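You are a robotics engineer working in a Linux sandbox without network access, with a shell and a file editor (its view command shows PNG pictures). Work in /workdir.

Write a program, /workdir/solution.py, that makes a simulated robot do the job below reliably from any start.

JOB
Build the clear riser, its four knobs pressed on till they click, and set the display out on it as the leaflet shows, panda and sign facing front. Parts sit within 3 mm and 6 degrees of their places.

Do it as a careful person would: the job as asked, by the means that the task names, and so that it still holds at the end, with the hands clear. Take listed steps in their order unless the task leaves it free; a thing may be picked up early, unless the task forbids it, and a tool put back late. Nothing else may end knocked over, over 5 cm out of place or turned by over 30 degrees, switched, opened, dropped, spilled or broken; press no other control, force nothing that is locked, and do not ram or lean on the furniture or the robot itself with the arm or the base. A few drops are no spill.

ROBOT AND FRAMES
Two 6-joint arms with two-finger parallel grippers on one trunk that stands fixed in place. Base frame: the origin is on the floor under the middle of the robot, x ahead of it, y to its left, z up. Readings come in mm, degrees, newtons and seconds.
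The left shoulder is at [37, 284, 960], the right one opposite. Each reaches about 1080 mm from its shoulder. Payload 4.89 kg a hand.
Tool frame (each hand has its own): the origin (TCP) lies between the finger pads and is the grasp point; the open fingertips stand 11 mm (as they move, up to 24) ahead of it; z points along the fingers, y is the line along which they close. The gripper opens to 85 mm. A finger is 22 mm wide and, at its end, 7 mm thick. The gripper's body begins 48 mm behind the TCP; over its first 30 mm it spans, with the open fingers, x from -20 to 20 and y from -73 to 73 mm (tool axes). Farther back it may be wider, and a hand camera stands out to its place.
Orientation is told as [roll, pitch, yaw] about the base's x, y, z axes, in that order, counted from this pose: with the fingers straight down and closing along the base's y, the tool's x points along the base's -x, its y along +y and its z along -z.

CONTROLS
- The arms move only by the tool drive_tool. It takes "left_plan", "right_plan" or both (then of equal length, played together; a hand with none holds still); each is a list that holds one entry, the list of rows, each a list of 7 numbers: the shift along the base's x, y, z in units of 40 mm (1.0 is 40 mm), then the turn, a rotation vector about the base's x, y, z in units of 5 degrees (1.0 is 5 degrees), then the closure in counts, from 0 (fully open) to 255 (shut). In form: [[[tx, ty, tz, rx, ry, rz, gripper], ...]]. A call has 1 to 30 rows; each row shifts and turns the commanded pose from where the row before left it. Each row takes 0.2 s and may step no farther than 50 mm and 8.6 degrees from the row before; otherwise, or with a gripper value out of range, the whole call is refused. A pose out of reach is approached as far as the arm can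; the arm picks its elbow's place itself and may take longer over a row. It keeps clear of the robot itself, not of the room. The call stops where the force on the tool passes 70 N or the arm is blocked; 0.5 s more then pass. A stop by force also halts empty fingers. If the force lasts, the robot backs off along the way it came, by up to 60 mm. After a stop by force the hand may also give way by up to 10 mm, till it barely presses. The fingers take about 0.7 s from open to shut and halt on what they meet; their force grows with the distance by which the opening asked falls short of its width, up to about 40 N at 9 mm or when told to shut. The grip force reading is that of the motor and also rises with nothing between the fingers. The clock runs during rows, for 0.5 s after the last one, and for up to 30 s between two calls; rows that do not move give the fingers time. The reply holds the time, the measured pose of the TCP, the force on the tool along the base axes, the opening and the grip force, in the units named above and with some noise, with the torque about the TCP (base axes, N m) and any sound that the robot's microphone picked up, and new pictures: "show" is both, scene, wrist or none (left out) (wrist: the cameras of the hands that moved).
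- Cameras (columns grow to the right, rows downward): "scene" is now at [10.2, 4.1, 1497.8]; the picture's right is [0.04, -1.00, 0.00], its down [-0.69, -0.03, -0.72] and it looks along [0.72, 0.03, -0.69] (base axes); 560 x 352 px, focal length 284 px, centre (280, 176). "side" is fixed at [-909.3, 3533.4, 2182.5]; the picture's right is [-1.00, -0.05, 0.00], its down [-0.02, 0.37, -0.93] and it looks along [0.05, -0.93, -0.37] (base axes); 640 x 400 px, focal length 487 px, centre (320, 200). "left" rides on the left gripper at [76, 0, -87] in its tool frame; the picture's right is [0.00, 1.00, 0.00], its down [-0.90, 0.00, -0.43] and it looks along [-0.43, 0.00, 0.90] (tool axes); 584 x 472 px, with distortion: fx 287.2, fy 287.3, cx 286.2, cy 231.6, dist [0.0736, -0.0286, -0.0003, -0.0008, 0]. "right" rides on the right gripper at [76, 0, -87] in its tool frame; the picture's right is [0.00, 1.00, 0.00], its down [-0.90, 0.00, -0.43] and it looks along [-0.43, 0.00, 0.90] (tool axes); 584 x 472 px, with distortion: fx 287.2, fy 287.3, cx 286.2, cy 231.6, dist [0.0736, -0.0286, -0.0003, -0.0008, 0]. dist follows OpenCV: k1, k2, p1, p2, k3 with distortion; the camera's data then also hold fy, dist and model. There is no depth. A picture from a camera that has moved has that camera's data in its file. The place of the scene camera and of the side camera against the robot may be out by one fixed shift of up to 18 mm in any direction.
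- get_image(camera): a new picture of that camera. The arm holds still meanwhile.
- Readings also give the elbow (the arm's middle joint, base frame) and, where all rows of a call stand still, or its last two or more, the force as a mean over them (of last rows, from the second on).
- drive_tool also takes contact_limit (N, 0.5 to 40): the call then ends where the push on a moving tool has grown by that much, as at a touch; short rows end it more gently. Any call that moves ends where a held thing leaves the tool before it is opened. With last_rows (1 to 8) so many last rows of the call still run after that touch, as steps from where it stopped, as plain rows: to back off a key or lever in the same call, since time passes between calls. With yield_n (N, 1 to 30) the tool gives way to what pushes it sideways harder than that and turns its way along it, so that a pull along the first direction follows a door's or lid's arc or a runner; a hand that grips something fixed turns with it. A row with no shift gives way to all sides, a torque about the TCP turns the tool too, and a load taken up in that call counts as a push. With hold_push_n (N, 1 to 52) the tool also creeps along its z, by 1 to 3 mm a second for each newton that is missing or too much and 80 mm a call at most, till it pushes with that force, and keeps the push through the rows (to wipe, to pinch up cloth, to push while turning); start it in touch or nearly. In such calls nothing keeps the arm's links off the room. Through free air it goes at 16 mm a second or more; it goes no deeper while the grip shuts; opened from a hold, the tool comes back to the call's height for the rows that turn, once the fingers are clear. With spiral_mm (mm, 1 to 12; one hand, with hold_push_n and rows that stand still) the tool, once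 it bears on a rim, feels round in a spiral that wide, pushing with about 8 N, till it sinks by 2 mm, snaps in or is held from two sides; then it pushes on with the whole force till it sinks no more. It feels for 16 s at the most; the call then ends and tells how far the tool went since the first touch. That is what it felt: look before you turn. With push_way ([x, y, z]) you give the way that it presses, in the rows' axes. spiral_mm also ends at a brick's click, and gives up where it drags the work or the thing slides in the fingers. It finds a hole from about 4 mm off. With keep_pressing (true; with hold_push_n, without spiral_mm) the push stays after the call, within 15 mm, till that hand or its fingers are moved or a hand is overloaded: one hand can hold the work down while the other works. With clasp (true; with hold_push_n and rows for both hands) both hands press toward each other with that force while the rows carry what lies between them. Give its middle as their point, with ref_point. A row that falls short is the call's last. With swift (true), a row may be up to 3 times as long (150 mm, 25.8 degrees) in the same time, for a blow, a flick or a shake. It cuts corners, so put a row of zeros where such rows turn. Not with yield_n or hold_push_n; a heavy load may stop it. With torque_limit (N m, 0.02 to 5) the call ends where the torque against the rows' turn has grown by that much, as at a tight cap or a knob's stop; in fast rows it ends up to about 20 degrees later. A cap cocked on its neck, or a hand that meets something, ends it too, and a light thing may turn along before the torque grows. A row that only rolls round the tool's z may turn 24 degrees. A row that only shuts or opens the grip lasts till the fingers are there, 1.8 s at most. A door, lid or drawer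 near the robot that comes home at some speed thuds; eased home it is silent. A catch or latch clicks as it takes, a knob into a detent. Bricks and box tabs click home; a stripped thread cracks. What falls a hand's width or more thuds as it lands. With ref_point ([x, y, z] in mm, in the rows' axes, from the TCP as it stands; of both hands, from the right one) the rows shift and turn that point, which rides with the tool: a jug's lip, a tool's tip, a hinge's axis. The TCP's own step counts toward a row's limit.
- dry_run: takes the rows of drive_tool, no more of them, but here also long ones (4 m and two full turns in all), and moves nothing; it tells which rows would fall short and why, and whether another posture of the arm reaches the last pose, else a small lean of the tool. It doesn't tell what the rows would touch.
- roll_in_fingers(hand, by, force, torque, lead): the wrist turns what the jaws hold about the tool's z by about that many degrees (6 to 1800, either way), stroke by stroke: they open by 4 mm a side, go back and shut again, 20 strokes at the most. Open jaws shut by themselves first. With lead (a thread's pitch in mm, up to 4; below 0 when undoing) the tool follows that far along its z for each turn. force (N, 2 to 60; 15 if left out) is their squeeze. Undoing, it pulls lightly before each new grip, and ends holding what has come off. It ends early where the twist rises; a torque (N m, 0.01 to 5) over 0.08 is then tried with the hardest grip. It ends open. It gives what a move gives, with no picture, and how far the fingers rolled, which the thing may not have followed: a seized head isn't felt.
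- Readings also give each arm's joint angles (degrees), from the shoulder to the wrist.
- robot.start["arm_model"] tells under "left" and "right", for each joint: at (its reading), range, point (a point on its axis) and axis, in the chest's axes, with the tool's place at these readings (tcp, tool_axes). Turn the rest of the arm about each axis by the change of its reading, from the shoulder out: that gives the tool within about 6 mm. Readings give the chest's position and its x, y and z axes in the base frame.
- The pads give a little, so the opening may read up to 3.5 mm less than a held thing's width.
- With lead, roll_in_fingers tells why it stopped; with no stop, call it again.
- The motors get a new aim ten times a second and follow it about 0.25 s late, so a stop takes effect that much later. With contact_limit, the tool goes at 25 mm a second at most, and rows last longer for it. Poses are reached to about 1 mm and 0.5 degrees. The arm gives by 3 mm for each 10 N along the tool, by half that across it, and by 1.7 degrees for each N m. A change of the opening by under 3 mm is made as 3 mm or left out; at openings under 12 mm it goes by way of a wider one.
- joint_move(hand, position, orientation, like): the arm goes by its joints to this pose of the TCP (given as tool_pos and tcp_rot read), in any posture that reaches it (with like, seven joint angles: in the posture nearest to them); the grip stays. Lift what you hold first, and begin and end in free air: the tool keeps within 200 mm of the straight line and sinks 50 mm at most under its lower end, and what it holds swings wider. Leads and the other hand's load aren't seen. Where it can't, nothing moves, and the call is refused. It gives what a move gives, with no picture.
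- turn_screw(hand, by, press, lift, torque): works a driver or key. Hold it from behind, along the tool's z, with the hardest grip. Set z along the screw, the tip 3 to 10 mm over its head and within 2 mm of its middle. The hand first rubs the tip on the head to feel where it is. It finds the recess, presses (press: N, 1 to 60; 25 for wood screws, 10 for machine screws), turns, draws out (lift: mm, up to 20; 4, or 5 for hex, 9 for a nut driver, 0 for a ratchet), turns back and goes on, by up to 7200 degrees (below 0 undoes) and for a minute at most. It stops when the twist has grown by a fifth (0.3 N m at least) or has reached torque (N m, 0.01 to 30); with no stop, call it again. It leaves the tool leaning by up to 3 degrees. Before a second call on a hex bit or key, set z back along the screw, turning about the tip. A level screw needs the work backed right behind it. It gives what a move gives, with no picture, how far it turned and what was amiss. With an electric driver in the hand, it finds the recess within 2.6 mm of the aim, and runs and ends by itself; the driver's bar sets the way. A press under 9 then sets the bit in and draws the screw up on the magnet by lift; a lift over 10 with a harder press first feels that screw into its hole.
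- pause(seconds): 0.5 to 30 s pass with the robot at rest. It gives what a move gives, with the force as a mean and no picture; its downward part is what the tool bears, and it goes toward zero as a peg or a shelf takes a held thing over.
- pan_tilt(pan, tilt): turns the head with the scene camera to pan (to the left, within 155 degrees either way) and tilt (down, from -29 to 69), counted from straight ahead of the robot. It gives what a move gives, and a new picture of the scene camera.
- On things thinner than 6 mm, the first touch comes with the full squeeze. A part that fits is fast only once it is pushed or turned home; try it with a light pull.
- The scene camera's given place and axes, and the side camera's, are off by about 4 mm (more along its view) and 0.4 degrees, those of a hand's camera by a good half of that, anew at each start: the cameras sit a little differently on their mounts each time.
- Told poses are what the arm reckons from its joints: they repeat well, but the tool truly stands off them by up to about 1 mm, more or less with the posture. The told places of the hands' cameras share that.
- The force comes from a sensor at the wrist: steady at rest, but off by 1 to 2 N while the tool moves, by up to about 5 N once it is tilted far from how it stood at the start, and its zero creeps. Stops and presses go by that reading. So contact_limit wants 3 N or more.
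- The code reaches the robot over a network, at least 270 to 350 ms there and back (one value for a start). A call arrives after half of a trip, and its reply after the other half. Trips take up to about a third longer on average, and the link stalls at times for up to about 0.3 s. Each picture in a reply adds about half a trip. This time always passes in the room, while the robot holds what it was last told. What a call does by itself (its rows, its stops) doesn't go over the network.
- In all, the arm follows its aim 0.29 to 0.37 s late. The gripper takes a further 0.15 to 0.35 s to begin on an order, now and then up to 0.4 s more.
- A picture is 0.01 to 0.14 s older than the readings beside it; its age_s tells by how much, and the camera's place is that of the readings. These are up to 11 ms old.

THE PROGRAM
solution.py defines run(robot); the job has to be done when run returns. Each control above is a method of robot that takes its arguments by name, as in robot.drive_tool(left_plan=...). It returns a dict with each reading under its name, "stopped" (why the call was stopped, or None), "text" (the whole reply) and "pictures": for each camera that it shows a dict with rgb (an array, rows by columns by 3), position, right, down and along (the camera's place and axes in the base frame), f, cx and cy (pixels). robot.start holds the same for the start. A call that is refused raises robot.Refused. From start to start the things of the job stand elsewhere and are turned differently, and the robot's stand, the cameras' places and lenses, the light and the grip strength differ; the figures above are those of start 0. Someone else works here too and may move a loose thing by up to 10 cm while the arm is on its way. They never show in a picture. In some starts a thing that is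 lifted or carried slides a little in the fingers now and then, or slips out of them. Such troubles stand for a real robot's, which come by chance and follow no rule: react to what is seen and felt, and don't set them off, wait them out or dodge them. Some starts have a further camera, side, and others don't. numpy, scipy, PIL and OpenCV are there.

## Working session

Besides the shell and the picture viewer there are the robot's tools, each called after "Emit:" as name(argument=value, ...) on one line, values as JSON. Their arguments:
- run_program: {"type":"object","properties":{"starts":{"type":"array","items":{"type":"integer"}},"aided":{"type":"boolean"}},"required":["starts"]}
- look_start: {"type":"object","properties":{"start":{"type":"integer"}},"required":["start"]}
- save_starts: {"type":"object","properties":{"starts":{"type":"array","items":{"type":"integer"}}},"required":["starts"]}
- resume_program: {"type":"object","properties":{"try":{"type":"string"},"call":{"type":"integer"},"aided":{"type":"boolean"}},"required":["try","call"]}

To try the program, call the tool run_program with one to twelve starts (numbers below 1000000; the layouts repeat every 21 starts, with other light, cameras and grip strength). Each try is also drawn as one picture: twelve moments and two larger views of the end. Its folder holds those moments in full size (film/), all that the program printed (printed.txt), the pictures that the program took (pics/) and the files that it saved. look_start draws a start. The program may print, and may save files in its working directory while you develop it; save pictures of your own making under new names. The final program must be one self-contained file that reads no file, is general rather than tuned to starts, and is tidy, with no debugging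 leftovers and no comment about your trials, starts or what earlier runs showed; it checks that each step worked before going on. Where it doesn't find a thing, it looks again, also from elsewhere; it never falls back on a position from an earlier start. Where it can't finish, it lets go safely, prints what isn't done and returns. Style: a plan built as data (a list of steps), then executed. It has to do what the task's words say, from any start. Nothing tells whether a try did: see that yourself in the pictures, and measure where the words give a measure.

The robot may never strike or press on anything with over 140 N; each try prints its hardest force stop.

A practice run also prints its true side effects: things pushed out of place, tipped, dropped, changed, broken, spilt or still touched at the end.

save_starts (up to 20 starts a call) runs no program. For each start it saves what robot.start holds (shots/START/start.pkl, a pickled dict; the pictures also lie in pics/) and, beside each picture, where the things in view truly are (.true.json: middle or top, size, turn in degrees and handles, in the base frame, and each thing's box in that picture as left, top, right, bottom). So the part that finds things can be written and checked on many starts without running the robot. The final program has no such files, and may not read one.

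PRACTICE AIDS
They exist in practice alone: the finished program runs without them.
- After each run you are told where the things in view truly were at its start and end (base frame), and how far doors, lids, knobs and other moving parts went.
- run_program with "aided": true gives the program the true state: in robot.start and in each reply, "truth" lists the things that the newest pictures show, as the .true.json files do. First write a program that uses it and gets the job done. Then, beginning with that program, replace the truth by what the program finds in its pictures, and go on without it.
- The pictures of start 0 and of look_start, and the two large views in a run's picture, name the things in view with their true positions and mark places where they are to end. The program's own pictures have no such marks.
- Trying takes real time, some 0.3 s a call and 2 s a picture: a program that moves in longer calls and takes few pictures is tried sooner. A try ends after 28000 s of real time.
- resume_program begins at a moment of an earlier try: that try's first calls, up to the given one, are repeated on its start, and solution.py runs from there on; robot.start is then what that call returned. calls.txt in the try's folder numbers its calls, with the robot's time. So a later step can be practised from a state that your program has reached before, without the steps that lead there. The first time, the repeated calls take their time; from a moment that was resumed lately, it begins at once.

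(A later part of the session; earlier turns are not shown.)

Emit:
run_program(starts=[109,110,111,112,113,114,115,116,117,118,119,120], aided=true)

```text
start 109: the program ran to its end; ended at 1113 s after 418 calls; force stops 0; side effects: none; picture: runs/033_start109/film.png
truly, at the start (base frame, mm): riser plinth middle [884.0, 151.0, 756.0], turned -85.0 degrees; riser post middle [947.0, 544.0, 801.0], turned -88.0 degrees; riser post middle [950.0, 448.0, 801.0], turned -88.0 degrees; riser post middle [952.0, 400.0, 801.0], turned -88.0 degrees; clear riser deck middle [683.0, 71.0, 755.0], turned -92.0 degrees; small cocoa tub middle [972.0, -314.0, 784.0], turned 75.0 degrees; small cocoa tub middle [801.0, -259.0, 784.0], turned 12.0 degrees; panda ornament middle [717.0, -374.0, 780.0], turned -178.0 degrees; oblong sweet dish middle [852.0, -119.0, 750.0], turned 84.0 degrees; foil truffle middle [1003.0, -121.0, 750.0], turned 87.0 degrees; foil truffle middle [715.0, -293.0, 750.0], turned -11.0 degrees; foil truffle middle [730.0, -238.0, 750.0], turned -97.0 degrees; roast sample tin middle [952.0, 662.0, 771.0], turned 32.0 degrees; roast sample tin middle [730.0, 471.0, 771.0], turned 39.0 degrees; roast sample tin middle [800.0, 601.0, 771.0], turned -165.0 degrees; cocoa sign middle [661.0, -201.0, 776.0], turned -115.0 degrees
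truly, at the end (base frame, mm): riser plinth middle [814.0, 118.0, 756.0], turned -90.0 degrees; riser post middle [811.0, -45.0, 803.0], turned -135.0 degrees; riser post middle [811.0, 281.0, 803.0], turned -136.0 degrees; riser post middle [887.0, -45.0, 803.0], turned -136.0 degrees; riser post middle [886.0, 280.0, 803.0], turned -165.0 degrees; clear riser deck middle [848.0, 117.0, 860.0], turned -90.0 degrees; small cocoa tub middle [845.0, 229.0, 894.0], turned 90.0 degrees; small cocoa tub middle [845.0, 161.0, 894.0], turned 90.0 degrees; panda ornament middle [846.0, 88.0, 890.0], turned -91.0 degrees; oblong sweet dish middle [846.0, 14.0, 860.0], turned 90.0 degrees; foil truffle middle [845.0, 14.0, 864.0], turned 146.0 degrees; foil truffle middle [875.0, 15.0, 864.0], turned -15.0 degrees; foil truffle middle [817.0, 15.0, 864.0], turned -100.0 degrees; roast sample tin middle [754.0, 243.0, 777.0], turned 17.0 degrees; roast sample tin middle [754.0, 173.0, 777.0], turned 10.0 degrees; roast sample tin middle [754.0, 103.0, 777.0], turned 150.0 degrees
1 setbacks; ['The riser is built and the display is set out.']

start 110: the program ran to its end; ended at 1080 s after 407 calls; force stops 0; side effects: none; picture: runs/033_start110/film.png
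truly, at the start (base frame, mm): riser plinth middle [873.0, -53.0, 756.0], turned -88.0 degrees; riser post middle [926.0, 347.0, 801.0], turned -93.0 degrees; riser post middle [923.0, 299.0, 801.0], turned -93.0 degrees; riser post middle [920.0, 251.0, 801.0], turned -93.0 degrees; riser post middle [917.0, 203.0, 801.0], turned -93.0 degrees; clear riser deck middle [685.0, -33.0, 755.0], turned -88.0 degrees; small cocoa tub middle [977.0, -318.0, 784.0], turned 6.0 degrees; small cocoa tub middle [677.0, -525.0, 784.0], turned -95.0 degrees; panda ornament middle [833.0, -312.0, 780.0], turned 145.0 degrees; oblong sweet dish middle [947.0, -424.0, 750.0], turned -15.0 degrees; foil truffle middle [1023.0, -212.0, 750.0], turned 121.0 degrees; foil truffle middle [693.0, -262.0, 750.0], turned 57.0 degrees; foil truffle middle [875.0, -453.0, 750.0], turned -3.0 degrees; roast sample tin middle [763.0, 356.0, 771.0], turned 117.0 degrees; roast sample tin middle [696.0, 335.0, 771.0], turned -49.0 degrees; roast sample tin middle [1003.0, 241.0, 771.0], turned -119.0 degrees
truly, at the end (base frame, mm): riser plinth middle [804.0, -50.0, 756.0], turned -89.0 degrees; riser post middle [804.0, -213.0, 803.0], turned -135.0 degrees; riser post middle [799.0, 113.0, 803.0], turned -104.0 degrees; riser post middle [879.0, -212.0, 803.0], turned -148.0 degrees; riser post middle [875.0, 114.0, 803.0], turned -104.0 degrees; clear riser deck middle [839.0, -49.0, 860.0], turned -89.0 degrees; small cocoa tub middle [835.0, 62.0, 894.0], turned 91.0 degrees; small cocoa tub middle [835.0, -6.0, 894.0], turned -89.0 degrees; panda ornament middle [837.0, -77.0, 890.0], turned -88.0 degrees; oblong sweet dish middle [837.0, -153.0, 860.0], turned -89.0 degrees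; foil truffle middle [808.0, -153.0, 864.0], turned 92.0 degrees; foil truffle middle [837.0, -152.0, 864.0], turned 72.0 degrees; foil truffle middle [867.0, -152.0, 864.0], turned -3.0 degrees; roast sample tin middle [743.0, 74.0, 777.0], turned 103.0 degrees; roast sample tin middle [744.0, 3.0, 777.0], turned -79.0 degrees; roast sample tin middle [744.0, -67.0, 777.0], turned -164.0 degrees
0 setbacks; ['The riser is built and the display is set out.']

start 111: the program ran to its end; ended at 1159 s after 457 calls; force stops 0; side effects: none; picture: runs/033_start111/film.png
truly, at the start (base frame, mm): riser plinth middle [885.0, -33.0, 756.0], turned -87.0 degrees; riser post middle [930.0, 358.0, 801.0], turned -88.0 degrees; riser post middle [931.0, 310.0, 801.0], turned -88.0 degrees; riser post middle [933.0, 262.0, 801.0], turned -88.0 degrees; riser post middle [934.0, 214.0, 801.0], turned -88.0 degrees; clear riser deck middle [672.0, -51.0, 755.0], turned -89.0 degrees; small cocoa tub middle [841.0, -503.0, 784.0], turned 95.0 degrees; small cocoa tub middle [850.0, -406.0, 784.0], turned -45.0 degrees; panda ornament middle [813.0, -301.0, 780.0], turned -164.0 degrees; oblong sweet dish middle [958.0, -344.0, 750.0], turned -30.0 degrees; foil truffle middle [699.0, -500.0, 750.0], turned 53.0 degrees; foil truffle middle [731.0, -312.0, 750.0], turned -170.0 degrees; foil truffle middle [777.0, -383.0, 750.0], turned 49.0 degrees; roast sample tin middle [737.0, 444.0, 771.0], turned -21.0 degrees; roast sample tin middle [761.0, 272.0, 771.0], turned 4.0 degrees; roast sample tin middle [680.0, 369.0, 771.0], turned 160.0 degrees
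truly, at the end (base frame, mm): riser plinth middle [803.0, -10.0, 756.0], turned -90.0 degrees; riser post middle [800.0, -174.0, 803.0], turned -120.0 degrees; riser post middle [800.0, 152.0, 803.0], turned -105.0 degrees; riser post middle [876.0, -174.0, 803.0], turned -151.0 degrees; clear riser deck middle [839.0, -10.0, 860.0], turned -90.0 degrees; small cocoa tub middle [836.0, 101.0, 894.0], turned 90.0 degrees; small cocoa tub middle [835.0, 32.0, 894.0], turned -90.0 degrees; panda ornament middle [836.0, -38.0, 890.0], turned -90.0 degrees; oblong sweet dish middle [835.0, -113.0, 860.0], turned -90.0 degrees; foil truffle middle [865.0, -113.0, 864.0], turned 101.0 degrees; foil truffle middle [835.0, -112.0, 864.0], turned -156.0 degrees; foil truffle middle [806.0, -112.0, 864.0], turned 44.0 degrees; roast sample tin middle [742.0, 115.0, 777.0], turned -34.0 degrees; roast sample tin middle [743.0, 44.0, 777.0], turned -10.0 degrees; roast sample tin middle [744.0, -26.0, 777.0], turned 115.0 degrees; cocoa sign middle [743.0, -119.0, 790.0], turned -90.0 degrees
1 setbacks; ['The riser is built and the display is set out.']

start 112: the program ran to its end; ended at 988 s after 382 calls; force stops 0; side effects: none; picture: runs/033_start112/film.png
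truly, at the start (base frame, mm): riser plinth middle [865.0, -21.0, 756.0], turned -91.0 degrees; riser post middle [902.0, 451.0, 801.0], turned -87.0 degrees; riser post middle [904.0, 403.0, 801.0], turned -87.0 degrees; riser post middle [907.0, 355.0, 801.0], turned -87.0 degrees; riser post middle [909.0, 307.0, 801.0], turned -87.0 degrees; clear riser deck middle [678.0, 46.0, 755.0], turned -94.0 degrees; small cocoa tub middle [788.0, -397.0, 784.0], turned -48.0 degrees; small cocoa tub middle [656.0, -419.0, 784.0], turned -171.0 degrees; panda ornament middle [871.0, -351.0, 780.0], turned 104.0 degrees; oblong sweet dish middle [1058.0, -297.0, 750.0], turned 175.0 degrees; foil truffle middle [943.0, -277.0, 750.0], turned -143.0 degrees; foil truffle middle [1013.0, -386.0, 750.0], turned -180.0 degrees; foil truffle middle [912.0, -417.0, 750.0], turned -93.0 degrees; roast sample tin middle [694.0, 343.0, 771.0], turned 82.0 degrees; roast sample tin middle [696.0, 276.0, 771.0], turned -31.0 degrees; roast sample tin middle [807.0, 493.0, 771.0], turned -12.0 degrees
truly, at the end (base frame, mm): riser plinth middle [802.0, 19.0, 756.0], turned -89.0 degrees; riser post middle [800.0, -144.0, 803.0], turned -134.0 degrees; riser post middle [799.0, 176.0, 804.0], turned -104.0 degrees; riser post middle [880.0, -149.0, 804.0], turned -134.0 degrees; riser post middle [882.0, 193.0, 806.0], turned -102.0 degrees; clear riser deck middle [848.0, 9.0, 863.0], turned -88.0 degrees; small cocoa tub middle [788.0, -397.0, 784.0], turned -48.0 degrees; small cocoa tub middle [656.0, -419.0, 784.0], turned -171.0 degrees; panda ornament middle [871.0, -351.0, 780.0], turned 104.0 degrees; oblong sweet dish middle [1058.0, -297.0, 750.0], turned 175.0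 degrees; foil truffle middle [943.0, -277.0, 750.0], turned -143.0 degrees; foil truffle middle [912.0, -417.0, 750.0], turned -93.0 degrees; roast sample tin middle [742.0, 143.0, 777.0], turned 22.0 degrees; roast sample tin middle [743.0, 73.0, 777.0], turned -46.0 degrees; roast sample tin middle [742.0, 2.0, 777.0], turned -56.0 degrees; cocoa sign middle [743.0, -92.0, 790.0], turned -89.0 degrees
20 setbacks; ['Stopped: too many attempts. Not done: press knob 1 till it clicks; press knob 2 till it clicks; press knob 3 t']

start 113: the program ran to its end; ended at 1479 s after 524 calls; force stops 0; side effects: none; picture: runs/033_start113/film.png
truly, at the start (base frame, mm): riser plinth middle [863.0, 41.0, 756.0], turned -91.0 degrees; riser post middle [970.0, 463.0, 801.0], turned -107.0 degrees; riser post middle [957.0, 417.0, 801.0], turned -107.0 degrees; riser post middle [943.0, 371.0, 801.0], turned -107.0 degrees; riser post middle [929.0, 325.0, 801.0], turned -107.0 degrees; clear riser deck middle [679.0, 57.0, 755.0], turned -89.0 degrees; small cocoa tub middle [898.0, -401.0, 784.0], turned 128.0 degrees; small cocoa tub middle [796.0, -337.0, 784.0], turned 56.0 degrees; panda ornament middle [684.0, -174.0, 780.0], turned 160.0 degrees; oblong sweet dish middle [903.0, -241.0, 750.0], turned -82.0 degrees; foil truffle middle [802.0, -417.0, 750.0], turned -132.0 degrees; foil truffle middle [651.0, -275.0, 750.0], turned -36.0 degrees; foil truffle middle [842.0, -480.0, 750.0], turned 173.0 degrees; roast sample tin middle [773.0, 341.0, 771.0], turned -169.0 degrees; roast sample tin middle [858.0, 456.0, 771.0], turned -63.0 degrees; roast sample tin middle [697.0, 459.0, 771.0], turned 175.0 degrees
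truly, at the end (base frame, mm): riser plinth middle [802.0, 49.0, 756.0], turned -90.0 degrees; riser post middle [799.0, -115.0, 803.0], turned -150.0 degrees; riser post middle [799.0, 212.0, 803.0], turned -119.0 degrees; riser post middle [875.0, -114.0, 803.0], turned -135.0 degrees; riser post middle [875.0, 211.0, 803.0], turned -120.0 degrees; clear riser deck middle [836.0, 49.0, 860.0], turned -90.0 degrees; small cocoa tub middle [834.0, 161.0, 894.0], turned 90.0 degrees; small cocoa tub middle [833.0, 92.0, 894.0], turned 90.0 degrees; panda ornament middle [835.0, 21.0, 890.0], turned -90.0 degrees; oblong sweet dish middle [834.0, -54.0, 860.0], turned -90.0 degrees; foil truffle middle [806.0, -54.0, 864.0], turned -116.0 degrees; foil truffle middle [864.0, -53.0, 864.0], turned -165.0 degrees; roast sample tin middle [742.0, 173.0, 777.0], turned 177.0 degrees; roast sample tin middle [743.0, 103.0, 777.0], turned -93.0 degrees; roast sample tin middle [742.0, 33.0, 777.0], turned 129.0 degrees; cocoa sign middle [742.0, -62.0, 790.0], turned -90.0 degrees
2 setbacks; ['The riser is built and the display is set out.']

start 114: the program ran to its end; ended at 1289 s after 482 calls; force stops 0; side effects: none; picture: runs/033_start114/film.png
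truly, at the start (base frame, mm): riser plinth middle [868.0, 160.0, 756.0], turned -88.0 degrees; riser post middle [930.0, 543.0, 801.0], turned -90.0 degrees; riser post middle [930.0, 495.0, 801.0], turned -90.0 degrees; riser post middle [930.0, 447.0, 801.0], turned -90.0 degrees; riser post middle [930.0, 399.0, 801.0], turned -90.0 degrees; clear riser deck middle [679.0, 146.0, 755.0], turned -93.0 degrees; small cocoa tub middle [777.0, -241.0, 784.0], turned -162.0 degrees; small cocoa tub middle [1050.0, -4.0, 784.0], turned -148.0 degrees; panda ornament middle [710.0, -342.0, 780.0], turned 80.0 degrees; oblong sweet dish middle [833.0, -131.0, 750.0], turned -102.0 degrees; foil truffle middle [929.0, -337.0, 750.0], turned -25.0 degrees; foil truffle middle [714.0, -112.0, 750.0], turned -139.0 degrees; foil truffle middle [882.0, -364.0, 750.0], turned -139.0 degrees; roast sample tin middle [1003.0, 465.0, 771.0], turned -16.0 degrees; roast sample tin middle [1004.0, 602.0, 771.0], turned -48.0 degrees; roast sample tin middle [688.0, 537.0, 771.0], turned -92.0 degrees
truly, at the end (base frame, mm): riser plinth middle [807.0, 133.0, 756.0], turned -89.0 degrees; riser post middle [808.0, -30.0, 803.0], turned -134.0 degrees; riser post middle [801.0, 296.0, 803.0], turned -104.0 degrees; riser post middle [883.0, -28.0, 803.0], turned -180.0 degrees; riser post middle [877.0, 297.0, 803.0], turned -105.0 degrees; clear riser deck middle [841.0, 134.0, 860.0], turned -89.0 degrees; small cocoa tub middle [836.0, 245.0, 894.0], turned -89.0 degrees; small cocoa tub middle [839.0, 176.0, 894.0], turned -89.0 degrees; panda ornament middle [840.0, 105.0, 890.0], turned -90.0 degrees; oblong sweet dish middle [841.0, 30.0, 860.0], turned -89.0 degrees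; foil truffle middle [843.0, 31.0, 864.0], turned -137.0 degrees; roast sample tin middle [744.0, 256.0, 777.0], turned -30.0 degrees; roast sample tin middle [747.0, 186.0, 777.0], turned -61.0 degrees; roast sample tin middle [748.0, 116.0, 777.0], turned -136.0 degrees; cocoa sign middle [749.0, 23.0, 790.0], turned -89.0 degrees; sign rest middle [688.0, -236.0, 749.0], turned -105.0 degrees
1 setbacks; ['The riser is built and the display is set out.']

start 115: the program ran to its end; ended at 1089 s after 418 calls; force stops 0; side effects: none; picture: runs/033_start115/film.png
truly, at the start (base frame, mm): riser plinth middle [879.0, -82.0, 756.0], turned -88.0 degrees; riser post middle [926.0, 342.0, 801.0], turned -90.0 degrees; riser post middle [926.0, 294.0, 801.0], turned -90.0 degrees; riser post middle [926.0, 246.0, 801.0], turned -90.0 degrees; riser post middle [926.0, 198.0, 801.0], turned -90.0 degrees; clear riser deck middle [679.0, -59.0, 755.0], turned -94.0 degrees; small cocoa tub middle [659.0, -307.0, 784.0], turned 81.0 degrees; small cocoa tub middle [929.0, -353.0, 784.0], turned 166.0 degrees; panda ornament middle [995.0, -523.0, 780.0], turned 15.0 degrees; oblong sweet dish middle [770.0, -337.0, 750.0], turned -99.0 degrees; foil truffle middle [924.0, -545.0, 750.0], turned -28.0 degrees; foil truffle middle [686.0, -568.0, 750.0], turned -59.0 degrees; roast sample tin middle [733.0, 293.0, 771.0], turned -134.0 degrees; roast sample tin middle [848.0, 405.0, 771.0], turned -91.0 degrees; roast sample tin middle [1002.0, 275.0, 771.0], turned -15.0 degrees; cocoa sign middle [761.0, -447.0, 776.0], turned -92.0 degrees
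truly, at the end (base frame, mm): riser plinth middle [806.0, -49.0, 756.0], turned -90.0 degrees; riser post middle [803.0, -213.0, 803.0], turned -120.0 degrees; riser post middle [804.0, 113.0, 803.0], turned -105.0 degrees; riser post middle [879.0, -213.0, 803.0], turned 180.0 degrees; riser post middle [880.0, 113.0, 803.0], turned -105.0 degrees; clear riser deck middle [841.0, -50.0, 860.0], turned -90.0 degrees; small cocoa tub middle [838.0, 62.0, 894.0], turned 90.0 degrees; small cocoa tub middle [837.0, -6.0, 894.0], turned -91.0 degrees; panda ornament middle [839.0, -78.0, 890.0], turned -91.0 degrees; oblong sweet dish middle [838.0, -153.0, 860.0], turned -90.0 degrees; foil truffle middle [809.0, -153.0, 864.0], turned 15.0 degrees; foil truffle middle [837.0, -152.0, 864.0], turned 4.0 degrees; foil truffle middle [867.0, -152.0, 864.0], turned -27.0 degrees; roast sample tin middle [747.0, 76.0, 777.0], turned -149.0 degrees; roast sample tin middle [747.0, 5.0, 777.0], turned -122.0 degrees; roast sample tin middle [746.0, -65.0, 777.0], turned -60.0 degrees
0 setbacks; ['The riser is built and the display is set out.']

start 116: the program ran to its end; ended at 1332 s after 496 calls; force stops 0; side effects: none; picture: runs/033_start116/film.png
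truly, at the start (base frame, mm): riser plinth middle [902.0, 46.0, 756.0], turned -84.0 degrees; riser post middle [973.0, 454.0, 801.0], turned -107.0 degrees; riser post middle [959.0, 408.0, 801.0], turned -107.0 degrees; riser post middle [945.0, 362.0, 801.0], turned -107.0 degrees; riser post middle [931.0, 317.0, 801.0], turned -107.0 degrees; clear riser deck middle [683.0, 16.0, 755.0], turned -91.0 degrees; small cocoa tub middle [1014.0, -379.0, 784.0], turned 84.0 degrees; small cocoa tub middle [858.0, -400.0, 784.0], turned 72.0 degrees; panda ornament middle [641.0, -237.0, 780.0], turned 44.0 degrees; oblong sweet dish middle [828.0, -221.0, 750.0], turned 86.0 degrees; foil truffle middle [654.0, -432.0, 750.0], turned 106.0 degrees; foil truffle middle [1060.0, -166.0, 750.0], turned 11.0 degrees; foil truffle middle [907.0, -325.0, 750.0], turned 112.0 degrees; roast sample tin middle [652.0, 303.0, 771.0], turned -32.0 degrees; roast sample tin middle [776.0, 437.0, 771.0], turned -52.0 degrees; roast sample tin middle [779.0, 338.0, 771.0], turned 149.0 degrees
truly, at the end (base frame, mm): riser plinth middle [808.0, 13.0, 756.0], turned -89.0 degrees; riser post middle [809.0, -149.0, 803.0], turned -147.0 degrees; riser post middle [802.0, 176.0, 803.0], turned -118.0 degrees; riser post middle [884.0, -148.0, 803.0], turned -149.0 degrees; riser post middle [878.0, 178.0, 803.0], turned -119.0 degrees; clear riser deck middle [843.0, 14.0, 860.0], turned -89.0 degrees; small cocoa tub middle [837.0, 126.0, 894.0], turned 91.0 degrees; small cocoa tub middle [839.0, 57.0, 894.0], turned 91.0 degrees; panda ornament middle [841.0, -14.0, 890.0], turned -88.0 degrees; oblong sweet dish middle [842.0, -90.0, 860.0], turned 91.0 degrees; foil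 truffle middle [871.0, -90.0, 864.0], turned 135.0 degrees; foil truffle middle [842.0, -90.0, 864.0], turned 86.0 degrees; foil truffle middle [814.0, -90.0, 864.0], turned 113.0 degrees; roast sample tin middle [746.0, 138.0, 777.0], turned -47.0 degrees; roast sample tin middle [747.0, 67.0, 777.0], turned -81.0 degrees; roast sample tin middle [749.0, -3.0, 777.0], turned 120.0 degrees
1 setbacks; ['The riser is built and the display is set out.']

start 117: the program ran to its end; ended at 1183 s after 438 calls; force stops 0; side effects: none; picture: runs/033_start117/film.png
truly, at the start (base frame, mm): riser plinth middle [899.0, 6.0, 756.0], turned -84.0 degrees; riser post middle [978.0, 448.0, 801.0], turned -117.0 degrees; riser post middle [956.0, 406.0, 801.0], turned -117.0 degrees; riser post middle [934.0, 363.0, 801.0], turned -117.0 degrees; riser post middle [912.0, 320.0, 801.0], turned -117.0 degrees; clear riser deck middle [684.0, 4.0, 755.0], turned -86.0 degrees; small cocoa tub middle [924.0, -241.0, 784.0], turned -80.0 degrees; small cocoa tub middle [745.0, -460.0, 784.0], turned 82.0 degrees; panda ornament middle [660.0, -250.0, 780.0], turned -177.0 degrees; oblong sweet dish middle [840.0, -370.0, 750.0], turned -171.0 degrees; foil truffle middle [1047.0, -221.0, 750.0], turned 85.0 degrees; foil truffle middle [622.0, -331.0, 750.0], turned 33.0 degrees; foil truffle middle [961.0, -365.0, 750.0], turned 94.0 degrees; roast sample tin middle [689.0, 517.0, 771.0], turned -92.0 degrees; roast sample tin middle [636.0, 395.0, 771.0], turned -30.0 degrees; roast sample tin middle [731.0, 243.0, 771.0], turned -105.0 degrees
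truly, at the end (base frame, mm): riser plinth middle [801.0, 11.0, 756.0], turned -89.0 degrees; riser post middle [800.0, -151.0, 803.0], turned -153.0 degrees; riser post middle [797.0, 175.0, 803.0], turned -135.0 degrees; riser post middle [875.0, -150.0, 803.0], turned -150.0 degrees; riser post middle [872.0, 175.0, 803.0], turned -134.0 degrees; clear riser deck middle [835.0, 12.0, 860.0], turned -90.0 degrees; small cocoa tub middle [832.0, 123.0, 894.0], turned -89.0 degrees; small cocoa tub middle [834.0, 54.0, 894.0], turned 91.0 degrees; panda ornament middle [834.0, -16.0, 890.0], turned -89.0 degrees; oblong sweet dish middle [833.0, -91.0, 860.0], turned -89.0 degrees; foil truffle middle [833.0, -91.0, 864.0], turned 145.0 degrees; foil truffle middle [863.0, -91.0, 864.0], turned 104.0 degrees; roast sample tin middle [741.0, 136.0, 777.0], turned -137.0 degrees; roast sample tin middle [741.0, 67.0, 777.0], turned -60.0 degrees; roast sample tin middle [741.0, -4.0, 777.0], turned -149.0 degrees; cocoa sign middle [742.0, -100.0, 790.0], turned -89.0 degrees
1 setbacks; ['The riser is built and the display is set out.']

start 118: the program ran to its end; ended at 1493 s after 553 calls; force stops 0; side effects: none; picture: runs/033_start118/film.png
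truly, at the start (base frame, mm): riser plinth middle [1009.0, -108.0, 756.0], turned -170.0 degrees; riser post middle [941.0, 372.0, 801.0], turned -102.0 degrees; riser post middle [931.0, 325.0, 801.0], turned -102.0 degrees; riser post middle [921.0, 278.0, 801.0], turned -102.0 degrees; riser post middle [911.0, 231.0, 801.0], turned -102.0 degrees; clear riser deck middle [690.0, 36.0, 755.0], turned -90.0 degrees; small cocoa tub middle [650.0, -211.0, 784.0], turned 112.0 degrees; small cocoa tub middle [755.0, -475.0, 784.0], turned -90.0 degrees; panda ornament middle [737.0, -272.0, 780.0], turned -63.0 degrees; oblong sweet dish middle [835.0, -365.0, 750.0], turned 82.0 degrees; foil truffle middle [950.0, -472.0, 750.0], turned -77.0 degrees; foil truffle middle [601.0, -108.0, 750.0], turned -79.0 degrees; foil truffle middle [749.0, -393.0, 750.0], turned 155.0 degrees; roast sample tin middle [653.0, 380.0, 771.0], turned -5.0 degrees; roast sample tin middle [791.0, 489.0, 771.0], turned 13.0 degrees; roast sample tin middle [805.0, 200.0, 771.0], turned 44.0 degrees
truly, at the end (base frame, mm): riser plinth middle [800.0, 10.0, 756.0], turned -90.0 degrees; riser post middle [797.0, -152.0, 803.0], turned -135.0 degrees; riser post middle [798.0, 173.0, 803.0], turned -105.0 degrees; riser post middle [872.0, -153.0, 803.0], turned -151.0 degrees; riser post middle [874.0, 173.0, 803.0], turned -103.0 degrees; clear riser deck middle [835.0, 10.0, 860.0], turned -90.0 degrees; small cocoa tub middle [834.0, 123.0, 894.0], turned 90.0 degrees; small cocoa tub middle [832.0, 54.0, 894.0], turned -91.0 degrees; panda ornament middle [832.0, -18.0, 890.0], turned -91.0 degrees; oblong sweet dish middle [832.0, -93.0, 860.0], turned 90.0 degrees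; foil truffle middle [861.0, -93.0, 864.0], turned -46.0 degrees; foil truffle middle [832.0, -93.0, 864.0], turned -80.0 degrees; foil truffle middle [803.0, -93.0, 864.0], turned 166.0 degrees; roast sample tin middle [742.0, 136.0, 777.0], turned -53.0 degrees; roast sample tin middle [741.0, 66.0, 777.0], turned -19.0 degrees; roast sample tin middle [740.0, -3.0, 777.0], turned -4.0 degrees
4 setbacks; ['The riser is built and the display is set out.']

start 119: the program ran to its end; ended at 1121 s after 422 calls; force stops 0; side effects: none; picture: runs/033_start119/film.png
truly, at the start (base frame, mm): riser plinth middle [864.0, 37.0, 756.0], turned -89.0 degrees; riser post middle [942.0, 489.0, 801.0], turned -87.0 degrees; riser post middle [944.0, 441.0, 801.0], turned -87.0 degrees; riser post middle [947.0, 393.0, 801.0], turned -87.0 degrees; riser post middle [950.0, 346.0, 801.0], turned -87.0 degrees; clear riser deck middle [682.0, 41.0, 755.0], turned -94.0 degrees; small cocoa tub middle [1092.0, -207.0, 784.0], turned 73.0 degrees; small cocoa tub middle [883.0, -325.0, 784.0], turned 129.0 degrees; panda ornament middle [963.0, -440.0, 780.0], turned -172.0 degrees; oblong sweet dish middle [718.0, -218.0, 750.0], turned -84.0 degrees; foil truffle middle [907.0, -198.0, 750.0], turned 55.0 degrees; foil truffle middle [758.0, -366.0, 750.0], turned 70.0 degrees; foil truffle middle [1039.0, -336.0, 750.0], turned 180.0 degrees; roast sample tin middle [783.0, 536.0, 771.0], turned 44.0 degrees; roast sample tin middle [746.0, 451.0, 771.0], turned 39.0 degrees; roast sample tin middle [752.0, 365.0, 771.0], turned -37.0 degrees
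truly, at the end (base frame, mm): riser plinth middle [806.0, 50.0, 756.0], turned -89.0 degrees; riser post middle [806.0, -112.0, 803.0], turned -120.0 degrees; riser post middle [801.0, 213.0, 803.0], turned -104.0 degrees; riser post middle [882.0, -111.0, 803.0], turned -165.0 degrees; riser post middle [877.0, 214.0, 803.0], turned -89.0 degrees; clear riser deck middle [841.0, 51.0, 860.0], turned -89.0 degrees; small cocoa tub middle [837.0, 161.0, 894.0], turned 91.0 degrees; small cocoa tub middle [839.0, 95.0, 894.0], turned 91.0 degrees; panda ornament middle [839.0, 22.0, 890.0], turned -90.0 degrees; oblong sweet dish middle [840.0, -53.0, 860.0], turned -90.0 degrees; foil truffle middle [841.0, -53.0, 864.0], turned 86.0 degrees; foil truffle middle [812.0, -52.0, 864.0], turned 83.0 degrees; foil truffle middle [869.0, -52.0, 864.0], turned 180.0 degrees; roast sample tin middle [746.0, 175.0, 777.0], turned 30.0 degrees; roast sample tin middle [746.0, 105.0, 777.0], turned 9.0 degrees; roast sample tin middle [746.0, 35.0, 777.0], turned -66.0 degrees
0 setbacks; ['The riser is built and the display is set out.']

start 120: the program ran to its end; ended at 1171 s after 441 calls; force stops 0; side effects: none; picture: runs/033_start120/film.png
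truly, at the start (base frame, mm): riser plinth middle [875.0, 36.0, 756.0], turned -90.0 degrees; riser post middle [942.0, 480.0, 801.0], turned -76.0 degrees; riser post middle [954.0, 434.0, 801.0], turned -76.0 degrees; riser post middle [966.0, 387.0, 801.0], turned -76.0 degrees; riser post middle [977.0, 341.0, 801.0], turned -76.0 degrees; clear riser deck middle [687.0, 76.0, 755.0], turned -85.0 degrees; small cocoa tub middle [1053.0, -120.0, 784.0], turned -71.0 degrees; small cocoa tub middle [1010.0, -218.0, 784.0], turned -65.0 degrees; panda ornament middle [832.0, -387.0, 780.0], turned 15.0 degrees; oblong sweet dish middle [699.0, -214.0, 750.0], turned 146.0 degrees; foil truffle middle [911.0, -384.0, 750.0], turned 100.0 degrees; foil truffle middle [916.0, -304.0, 750.0], turned -106.0 degrees; foil truffle middle [710.0, -455.0, 750.0], turned -163.0 degrees; roast sample tin middle [985.0, 269.0, 771.0], turned 3.0 degrees; roast sample tin middle [721.0, 375.0, 771.0], turned -129.0 degrees; roast sample tin middle [732.0, 490.0, 771.0], turned 178.0 degrees
truly, at the end (base frame, mm): riser plinth middle [804.0, 57.0, 756.0], turned -90.0 degrees; riser post middle [800.0, -106.0, 803.0], turned -121.0 degrees; riser post middle [802.0, 220.0, 803.0], turned -91.0 degrees; riser post middle [876.0, -106.0, 803.0], turned -136.0 degrees; riser post middle [879.0, 219.0, 803.0], turned -76.0 degrees; clear riser deck middle [838.0, 57.0, 860.0], turned -90.0 degrees; small cocoa tub middle [838.0, 169.0, 894.0], turned -90.0 degrees; small cocoa tub middle [837.0, 98.0, 894.0], turned -90.0 degrees; panda ornament middle [835.0, 29.0, 890.0], turned -91.0 degrees; oblong sweet dish middle [836.0, -45.0, 860.0], turned 89.0 degrees; foil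 truffle middle [837.0, -45.0, 864.0], turned -92.0 degrees; roast sample tin middle [745.0, 182.0, 777.0], turned 2.0 degrees; roast sample tin middle [745.0, 112.0, 777.0], turned -144.0 degrees; roast sample tin middle [745.0, 42.0, 777.0], turned 132.0 degrees; cocoa sign middle [743.0, -52.0, 790.0], turned -91.0 degrees; riser knob middle [879.0, 219.0, 859.0], turned -58.0 degrees
0 setbacks; ['The riser is built and the display is set out.']
```

```bash
cd /workdir; for d in runs/033_start*; do echo "== $d"; grep PRINT $d/log.txt | cut -c1-260 | sed 's/knob unseen; //g' | uniq -f1 -c | head -14; done
```

```text
== runs/033_start109
      1  354.5 PRINT stand post 3 in the plinth: the plinth is not where it was; trying again
      1 1112.4 PRINT The riser is built and the display is set out.
      1 1112.4 PRINT GRADE sign unseen
== runs/033_start110
      1 1079.3 PRINT The riser is built and the display is set out.
      1 1079.3 PRINT GRADE sign unseen
== runs/033_start111
      1  423.1 PRINT set the yellow tin in its socket: the yellow tin is not where it was; trying again
      1 1158.5 PRINT The riser is built and the display is set out.
      1 1158.5 PRINT GRADE BAD post far y0 t0; sign [-1.8, 0.2, 0.0] y-0 t0; truffle [-2.0, -0.2, 0.2] y0 t0; truffle [-2.0, -0.2, 0.2] y0 t0
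== runs/033_start112
      1  793.3 PRINT press knob 1 till it clicks: the left arm did not get through (it fell short); trying again
     19  802.0 PRINT press knob 1 till it clicks: the fingertips do not bear on the knob; trying again
      1  987.4 PRINT Stopped: too many attempts. Not done: press knob 1 till it clicks; press knob 2 till it clicks; press knob 3 till it clicks; press knob 4 till it clicks; measure the riser; set the green tub on its mark; set the red tub on its mark; set the dish o
      1  987.4 PRINT GRADE BAD post [-11.8, 6.5, 3.0] y0 t16; BAD post [4.2, 3.8, 1.0] y0 t8; BAD post [5.1, -0.6, 1.0] y0 t8; BAD knob far y0 t90; BAD knob far y0 t90; BAD knob far y0 t90; BAD knob far y0 t90; BAD deck [9.2, 10.1, 3.0] y2 t26; BAD tub far y42 t0; BAD
== runs/033_start113
      1  622.3 PRINT set knob 1 on its post: the knob slipped out of the fingers; trying again
      1  888.4 PRINT set knob 3 on its post: the knob is not where it was; trying again
      1 1478.1 PRINT The riser is built and the display is set out.
      1 1478.1 PRINT GRADE sign unseen; truffle [-1.9, 0.7, 0.2] y0 t0; truffle [-1.9, -0.3, 0.2] y0 t0
== runs/033_start114
      1  622.6 PRINT set knob 1 on its post: the knob slipped out of the fingers; trying again
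      1 1288.8 PRINT The riser is built and the display is set out.
      1 1288.8 PRINT GRADE sign unseen
== runs/033_start115
      1 1088.8 PRINT The riser is built and the display is set out.
      1 1088.8 PRINT GRADE sign unseen; tub [-1.0, -1.8, 0.0] y-1 t0
== runs/033_start116
      1  724.2 PRINT set knob 4 on its post: the knob slipped out of the fingers; trying again
      1 1331.6 PRINT The riser is built and the display is set out.
      1 1331.6 PRINT GRADE BAD post far y0 t0; knob unseen
== runs/033_start117
      1  683.9 PRINT set knob 3 on its post: the knob slipped out of the fingers; trying again
      1 1182.8 PRINT The riser is built and the display is set out.
      1 1182.8 PRINT GRADE sign unseen
== runs/033_start118
      1  293.9 PRINT draw the plinth within reach: the plinth is not where it was; trying again
      1  639.6 PRINT set the yellow tin in its socket: the yellow tin is not where it was; trying again
      1 1121.9 PRINT set the green tub on its mark: the green tub slipped out of the fingers; trying again
      1 1236.0 PRINT set the red tub on its mark: the red tub slipped out of the fingers; trying again
      1 1492.6 PRINT The riser is built and the display is set out.
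      1 1492.6 PRINT GRADE sign unseen
== runs/033_start119
      1 1120.4 PRINT The riser is built and the display is set out.
      1 1120.4 PRINT GRADE sign unseen; tub [2.1, -0.3, 0.0] y0 t0
== runs/033_start120
      1 1170.4 PRINT The riser is built and the display is set out.
      1 1170.4 PRINT GRADE sign unseen; truffle [-1.6, 1.2, 0.2] y0 t0
```

```bash
cd /workdir && awk '/STEP lay the deck/,/STEP press knob 1/' runs/033_start112/log.txt | cut -c1-210 | head -130
```

```text
 578.8 STEP lay the deck on the posts call 208
 578.8   plan deck upright [618.4  47.1 740. ] -> [836.   17.5 845. ] L c5.5 w4 o19 | lean 25 roll 103 spare 259 | lean 25 roll 102 spare 33 0.2s
 582.9   #209 l 10 d [ 27.1 124.2  57.2] g 127  -> [768.0, 127.2, 911.9] F [0.0, 0.5, 0.9] w 42.3 0.0 
 582.9   look p053_look_at_ends_l 
 586.3   #211 l 9 d [  -1.2 -219.6    0. ] g 127  -> [766.3, -92.4, 911.9] F [-0.2, 0.6, 1.2] w 42.3 0.0 
 586.3   look p054_look_at_ends_l 
 586.3   confirm plinth True n 972 share 0.64 like 0.70 [801.1  18.2 740. ] -89.4 err [-1.  -0.9  0. ] yaw -0.4 tilt 0.0/0
 592.5   #213 l 18 d [-92.4 142.4 -56.1] g 198  -> [674.4, 50.7, 856.3] F [-0.7, 0.3, 1.7] w 18.3 0.1 
 592.5   look p055_take_l 
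 592.5   confirm deck True n 261 share 1.00 like 1.00 [617.8  46.6 740. ] -90.3 err [-0.2 -1.4  0. ] yaw -0.3 tilt 0.0/0
 594.6   #215 l 2 d [-1.1 -1.2  0. ] g 198  -> [673.5, 49.3, 856.1] F [-0.6, 0.1, 1.7] w 18.3 0.0 
 599.3   #216 l 18 d [ -0.2   0.2 -83.1] g 198 {'contact_limit': 6} -> [673.6, 49.5, 772.7] F [-1.4, 1.3, 2.9] w 18.3 0.0 
 601.5   #217 l 4 d [0. 0. 0.] g 255  -> [673.7, 49.5, 772.7] F [-0.7, 1.3, 2.1] w 4.1 33.0 
 607.5   #218 l 24 d [218.3 -27.2 143.1] g 255  -> [891.2, 23.1, 915.2] F [-0.9, 0.8, -1.8] w 4.1 32.8 
 607.5   look p056_set_down_l held err [-0.2 -0.5  0.2] yaw -0.6 tilt 0.3/1
 607.5   refine deck n 264 share 0.98 change [-0.4 -0.2 -1.1] [-0.5 -0.5  0.1] err [-0.8 -0.6 -0.9] yaw -0.5 tilt 0.9/1
 607.5   refine deck n 264 share 0.98 change [-0.4 -0.2  4.9] [-0.5 -0.5  0.1] err [-0.8 -0.6 -0.9] yaw -0.5 tilt 0.9/1
 607.5   refine deck n 129 share 0.42 change [ 0.2  0.1 12. ] [ 3.4 -5.5 -0.1] err [-1.4 -1.3  0.1] yaw -0.5 tilt 6.7/1
 607.5   refine deck n 122 share 0.39 change [-0.5  0.4 16.1] [ 4.2 -4.1  0.1] err [-1.7 -1.2 -1.8] yaw -0.3 tilt 6.1/1
 609.7   #220 l 2 d [ 1.6 -1.   0. ] g 255  -> [892.9, 22.0, 915.5] F [-0.5, -0.2, -1.2] w 4.1 32.4 
 614.7   #221 l 20 d [ -0.1   0.1 -39.2] g 255 {'contact_limit': 4} -> [892.9, 21.9, 880.4] F [-0.1, -0.1, -0.5] w 4.1 32.7 stopped in row 20: TOUCH
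 616.7   #222 l 4 d [0. 0. 0.] g 221  -> [893.0, 22.0, 880.4] F [-0.4, 0.1, 1.8] w 10.7 0.2 
 618.6   #223 l 4 d [ 0.   0.  46.6] g 221  -> [892.7, 21.9, 926.6] F [-1.2, 0.1, 1.2] w 10.7 0.1 
 623.4   #224 l 18 d [-90.8 106.8  90.3] g 221  -> [801.4, 128.2, 1016.9] F [0.8, 0.3, 0.9] w 10.7 0.1 
 623.4   look p057_look_at_ends_l 
 626.8   #226 l 9 d [ -11.7 -212.2    0. ] g 221  -> [789.7, -83.7, 1016.5] F [0.4, 0.3, 1.1] w 10.7 0.0 
 626.8   look p058_look_at_ends_l 
 626.8   refine deck n 602 share 0.98 change [ 0.3 -0.2  2.5] [0.5 0.1 0. ] err [-0.1 -0.8  0.5] yaw -0.4 tilt 0.5/1
 626.8   refine deck n 602 share 0.98 change [ 0.3 -0.2 -3.5] [0.5 0.1 0. ] err [-0.1 -0.8  0.5] yaw -0.4 tilt 0.5/1
 626.8   refine deck n 602 share 0.98 change [ 0.3 -0.2 -9.5] [0.5 0.1 0. ] err [-0.1 -0.8  0.5] yaw -0.4 tilt 0.5/1
 626.8 STEP set knob 1 on its post call 227
 626.8   plan knob upright [912.8 245.8 740. ] -> [872.8 181.9 851.4] L c1.6 w20 o35 | lean 10 roll -59 spare 84 | lean 10 roll -54 spare 96 0.4s
 632.8   #228 l 15 d [ 122.5  330.5 -103.4] g 151  -> [912.5, 246.9, 913.3] F [-0.3, 0.1, 1.3] w 34.8 0.0 
 632.8   look p059_take_l 
 632.8   confirm knob True n 30 share 0.94 like 0.82 [912.8 246.9 740. ] 0.0 err [-0.2 -0.1 -0. ] yaw 0.0 tilt 0.0/0
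 634.8   #230 l 2 d [-0.2  1.   0. ] g 151  -> [912.3, 247.9, 913.6] F [0.4, -0.5, 1.4] w 34.8 0.1 
 641.8   #231 l 30 d [  -0.     0.  -145.7] g 151 {'contact_limit': 6} -> [912.6, 247.7, 767.3] F [0.4, 0.3, 1.1] w 34.8 0.0 
 643.0   #232 l 1 d [0. 0. 0.] g 151 {'contact_limit': 6} -> [912.5, 247.7, 767.3] F [0.3, 0.3, 1.4] w 34.8 0.0 
 645.4   #233 l 4 d [0. 0. 0.] g 204  -> [912.5, 247.7, 767.3] F [0.1, 0.1, 1.4] w 19.7 17.4 
 649.7   #234 l 16 d [-40.1 -65.1 154.7] g 204  -> [872.4, 182.8, 921.7] F [0.5, 0.6, 1.4] w 19.7 17.4 
 649.7   look p060_set_down_l held err [-0.2 -0.9  0.3] yaw 0.0 tilt 0.1/1
 649.7   confirm plinth True n 404 share 0.43 like 0.38 [801.2  18.4 740. ] -89.4 err [-0.9 -0.6  0. ] yaw -0.4 tilt 0.0/0
 651.9   #236 l 2 d [0.1 0.1 0. ] g 204  -> [872.4, 182.8, 921.6] F [0.3, 0.5, 1.0] w 19.7 17.6 
 656.8   #237 l 19 d [  0.1   0.1 -44.9] g 204 {'contact_limit': 4} -> [872.5, 183.3, 881.3] F [0.3, -0.1, 2.6] w 19.7 17.1 stopped in row 19: TOUCH
 659.0   #238 l 4 d [0. 0. 0.] g 175  -> [872.5, 183.3, 881.4] F [-0.1, 0.2, 2.1] w 26.7 0.0 
 661.0   #239 l 4 d [ 0.   0.  40.8] g 175  -> [871.7, 183.4, 921.6] F [0.8, 0.2, 0.8] w 26.7 0.0 
 661.0   look p061_check_l 
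 661.0   confirm plinth True n 401 share 0.43 like 0.39 [801.2  18.5 740. ] -89.4 err [-0.9 -0.5  0. ] yaw -0.4 tilt 0.0/0
 661.0   confirm knob True n 38 share 1.00 like 0.65 [873.8 180.3 851.4] 0.6 err [ 0.8 -2.7 -2.6] yaw 0.0 tilt 0.0/1
 661.0 STEP set knob 2 on its post call 240
 661.0   plan knob upright [803.9 257.5 740. ] -> [ 876.4 -143.7  851.4] L c8.9 w20 o35 | lean 30 roll -46 spare 265 | lean 30 roll -49 spare 16 0.3s
 665.2   #241 l 8 d [-70.6  76.9 -28.4] g 151  -> [801.2, 259.4, 893.7] F [-0.5, 0.8, 2.6] w 34.8 0.1 
 665.2   look p062_take_l 
 665.2   confirm knob True n 37 share 0.93 like 0.78 [804.4 258.4 740. ] 0.0 no truth
 667.2   #243 l 2 d [0.3 1.8 0. ] g 151  -> [801.6, 261.8, 893.8] F [-0.8, 0.7, 2.4] w 34.8 0.1 
 673.7   #244 l 27 d [  -0.1   -0.6 -125.2] g 151 {'contact_limit': 6} -> [801.9, 261.3, 769.1] F [-0.7, 0.4, 2.3] w 34.8 0.0 
 675.9   #245 l 4 d [0. 0. 0.] g 204  -> [801.9, 261.3, 769.2] F [-0.8, 0.7, 2.5] w 20.0 17.2 
 683.0   #246 l 30 d [  59.9 -327.   153. ] g 204  -> [861.2, -66.3, 921.3] F [-1.0, 0.8, 1.9] w 20.0 17.0 
 685.4   #247 l 7 d [ 13.6 -74.3   0. ] g 204  -> [874.6, -140.7, 921.2] F [-0.8, 1.2, 1.8] w 20.0 16.9 
 685.4   look p063_set_down_l held no truth
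 685.4   confirm plinth True n 184 share 0.44 like 0.00 [801.4  18.5 740. ] -89.4 err [-0.7 -0.5  0. ] yaw -0.4 tilt 0.0/0
 687.5   #249 l 2 d [1.  0.6 0. ] g 204  -> [875.6, -139.8, 921.3] F [-1.1, 1.2, 1.9] w 20.0 17.3 
 692.2   #250 l 18 d [  0.   -0.3 -42.7] g 204 {'contact_limit': 4} -> [875.7, -140.5, 880.6] F [-1.1, 0.6, 5.1] w 20.0 16.7 
 694.4   #251 l 4 d [0. 0. 0.] g 174  -> [875.7, -140.4, 878.8] F [-0.4, 0.6, 2.0] w 27.3 0.0 
 696.3   #252 l 4 d [ 0.   0.  47.4] g 174  -> [874.9, -140.5, 926.4] F [-1.5, 0.4, 2.0] w 27.3 0.0 
 696.3   look p064_check_l 
 696.3   confirm plinth True n 215 share 0.52 like 0.00 [801.5  18.2 740. ] -89.4 err [-0.6 -0.8  0. ] yaw -0.4 tilt 0.0/0
 696.3   confirm knob True n 40 share 0.91 like 0.79 [ 876.9 -144.5  851.4] -29.4 no truth
 696.3 STEP set knob 3 on its post call 253
 696.3   plan knob upright [756.9 320.1 740. ] -> [797.2 181.2 851.4] L c0.5 w20 o35 | lean 0 roll -3 spare 224 | lean 0 roll -6 spare 135 0.5s
 702.1   #254 l 16 d [-118.   460.6  -84.9] g 151  -> [757.7, 319.8, 841.5] F [0.6, -0.6, 1.7] w 35.1 0.0 
 702.1   look p065_take_l 
 702.1   confirm knob True n 35 share 0.81 like 0.74 [757.  321.3 740. ] 0.0 err [-1.   0.3 -0. ] yaw -0.0 tilt 0.0/0
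 704.2   #256 l 2 d [-0.7  1.5  0. ] g 151  -> [757.1, 321.6, 841.7] F [0.6, -0.1, 0.9] w 35.1 0.0 
 708.7   #257 l 17 d [ -0.1  -0.3 -75.4] g 151 {'contact_limit': 6} -> [757.3, 321.4, 766.4] F [0.4, 0.0, 0.8] w 35.1 0.1 
 711.0   #258 l 4 d [0. 0. 0.] g 204  -> [757.3, 321.4, 766.4] F [0.1, -0.2, 0.9] w 19.7 17.3 
 715.5   #259 l 17 d [  40.2 -140.3  141.2] g 204  -> [797.1, 180.8, 907.4] F [0.4, 0.3, 0.9] w 19.7 17.6 
 715.5   look p066_set_down_l held err [-0.2 -0.2 -0.1] yaw -0.0 tilt 0.4/0
 715.5   confirm plinth True n 334 share 0.39 like 0.58 [801.5  18.4 740. ] -89.4 err [-0.6 -0.6  0. ] yaw -0.4 tilt 0.0/0
 717.7   #261 l 2 d [0.5 0.5 0. ] g 204  -> [797.6, 182.0, 908.0] F [0.8, 0.1, 0.5] w 19.7 17.3 
 722.1   #262 l 16 d [  0.   -0.7 -32.2] g 204 {'contact_limit': 4} -> [797.8, 181.0, 878.2] F [0.6, 0.6, 1.8] w 19.7 17.8 stopped in row 16: TOUCH
 724.4   #263 l 4 d [0. 0. 0.] g 175  -> [797.8, 181.0, 878.2] F [0.7, 0.0, 1.1] w 26.7 0.1 
 726.2   #264 l 4 d [ 0.   0.  40.2] g 175  -> [797.6, 181.1, 918.0] F [0.6, 0.5, 0.8] w 26.7 0.1 
 726.2   look p067_check_l 
 726.2   confirm plinth True n 382 share 0.41 like 0.60 [801.8  18.3 740. ] -89.4 err [-0.3 -0.7  0. ] yaw -0.4 tilt 0.0/0
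 726.2   confirm knob True n 37 share 1.00 like 0.70 [797.6 180.7 851.4] -14.4 err [-0.4 -0.3 -0.6] yaw -0.0 tilt 0.0/1
 726.2 STEP set knob 4 on its post call 265
 726.2   plan knob upright [776.6 548.3 740. ] -> [ 801.1 -144.7  851.4] L c1.7 w20 o35 | lean 10 roll -22 spare 243 | lean 10 roll -16 spare 24 0.7s
 732.2   #266 l 14 d [ -22.1  367.2 -109.5] g 151  -> [775.5, 549.0, 808.6] F [0.6, -0.2, 1.5] w 34.8 0.1 
 732.2   look p068_take_l 
 732.2   confirm knob True n 45 share 0.83 like 0.92 [776.7 548.1 740. ] 0.0 err [-0.3 -0.9 -0. ] yaw -0.0 tilt 0.0/0
 734.3   #268 l 2 d [ 0.1 -0.9  0. ] g 151  -> [775.9, 547.4, 808.8] F [0.1, 0.2, 1.6] w 34.8 0.0 
 737.4   #269 l 10 d [ -0.3   0.7 -40.9] g 151 {'contact_limit': 6} -> [775.9, 548.1, 768.4] F [0.4, 0.0, 1.8] w 34.8 0.1 
 740.4   #270 l 4 d [0. 0. 0.] g 204  -> [775.9, 548.1, 768.3] F [0.3, 0.4, 1.8] w 19.7 21.4 
 747.6   #271 l 30 d [  14.2 -399.9  148.1] g 204  -> [789.1, 148.6, 916.3] F [0.1, 0.6, 1.5] w 19.7 20.6 
 752.8   #272 l 21 d [  10.4 -292.3   -9.1] g 204  -> [798.3, -144.6, 906.8] F [-0.2, 0.2, 1.0] w 19.7 21.0 
 752.8   look p069_set_down_l held err [-78.1  -2.2  26.5] yaw 0.0 tilt 0.1/1
 752.8   confirm plinth True n 285 share 0.46 like 0.54 [801.7  17.9 740. ] -89.4 err [-0.4 -1.1  0. ] yaw -0.4 tilt 0.0/0
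 755.0   #274 l 2 d [2.  0.1 0. ] g 204  -> [800.1, -144.3, 906.7] F [0.2, 0.0, 0.8] w 19.7 20.9 
 759.2   #275 l 16 d [  0.2  -0.2 -29. ] g 204 {'contact_limit': 4} -> [800.8, -144.6, 880.0] F [-0.6, 0.9, 4.1] w 19.7 21.4 
 761.2   #276 l 4 d [0. 0. 0.] g 175  -> [800.8, -144.5, 877.9] F [0.4, 0.6, 1.9] w 26.7 0.0 
 763.1   #277 l 4 d [ 0.  0. 42.] g 175  -> [800.8, -144.4, 920.2] F [-0.4, 0.3, 1.3] w 26.7 0.1 
 763.1   look p070_check_l 
 763.1   confirm plinth True n 343 share 0.57 like 0.54 [801.9  18.1 740. ] -89.4 err [-0.2 -0.9  0. ] yaw -0.4 tilt 0.0/0
 763.1   confirm knob True n 38 share 0.97 like 0.70 [ 800.6 -145.4  851.4] -44.4 err [-75.4  -2.4  -0.6] yaw 0.0 tilt 0.0/1
 763.1 STEP press knob 1 till it clicks call 278
```

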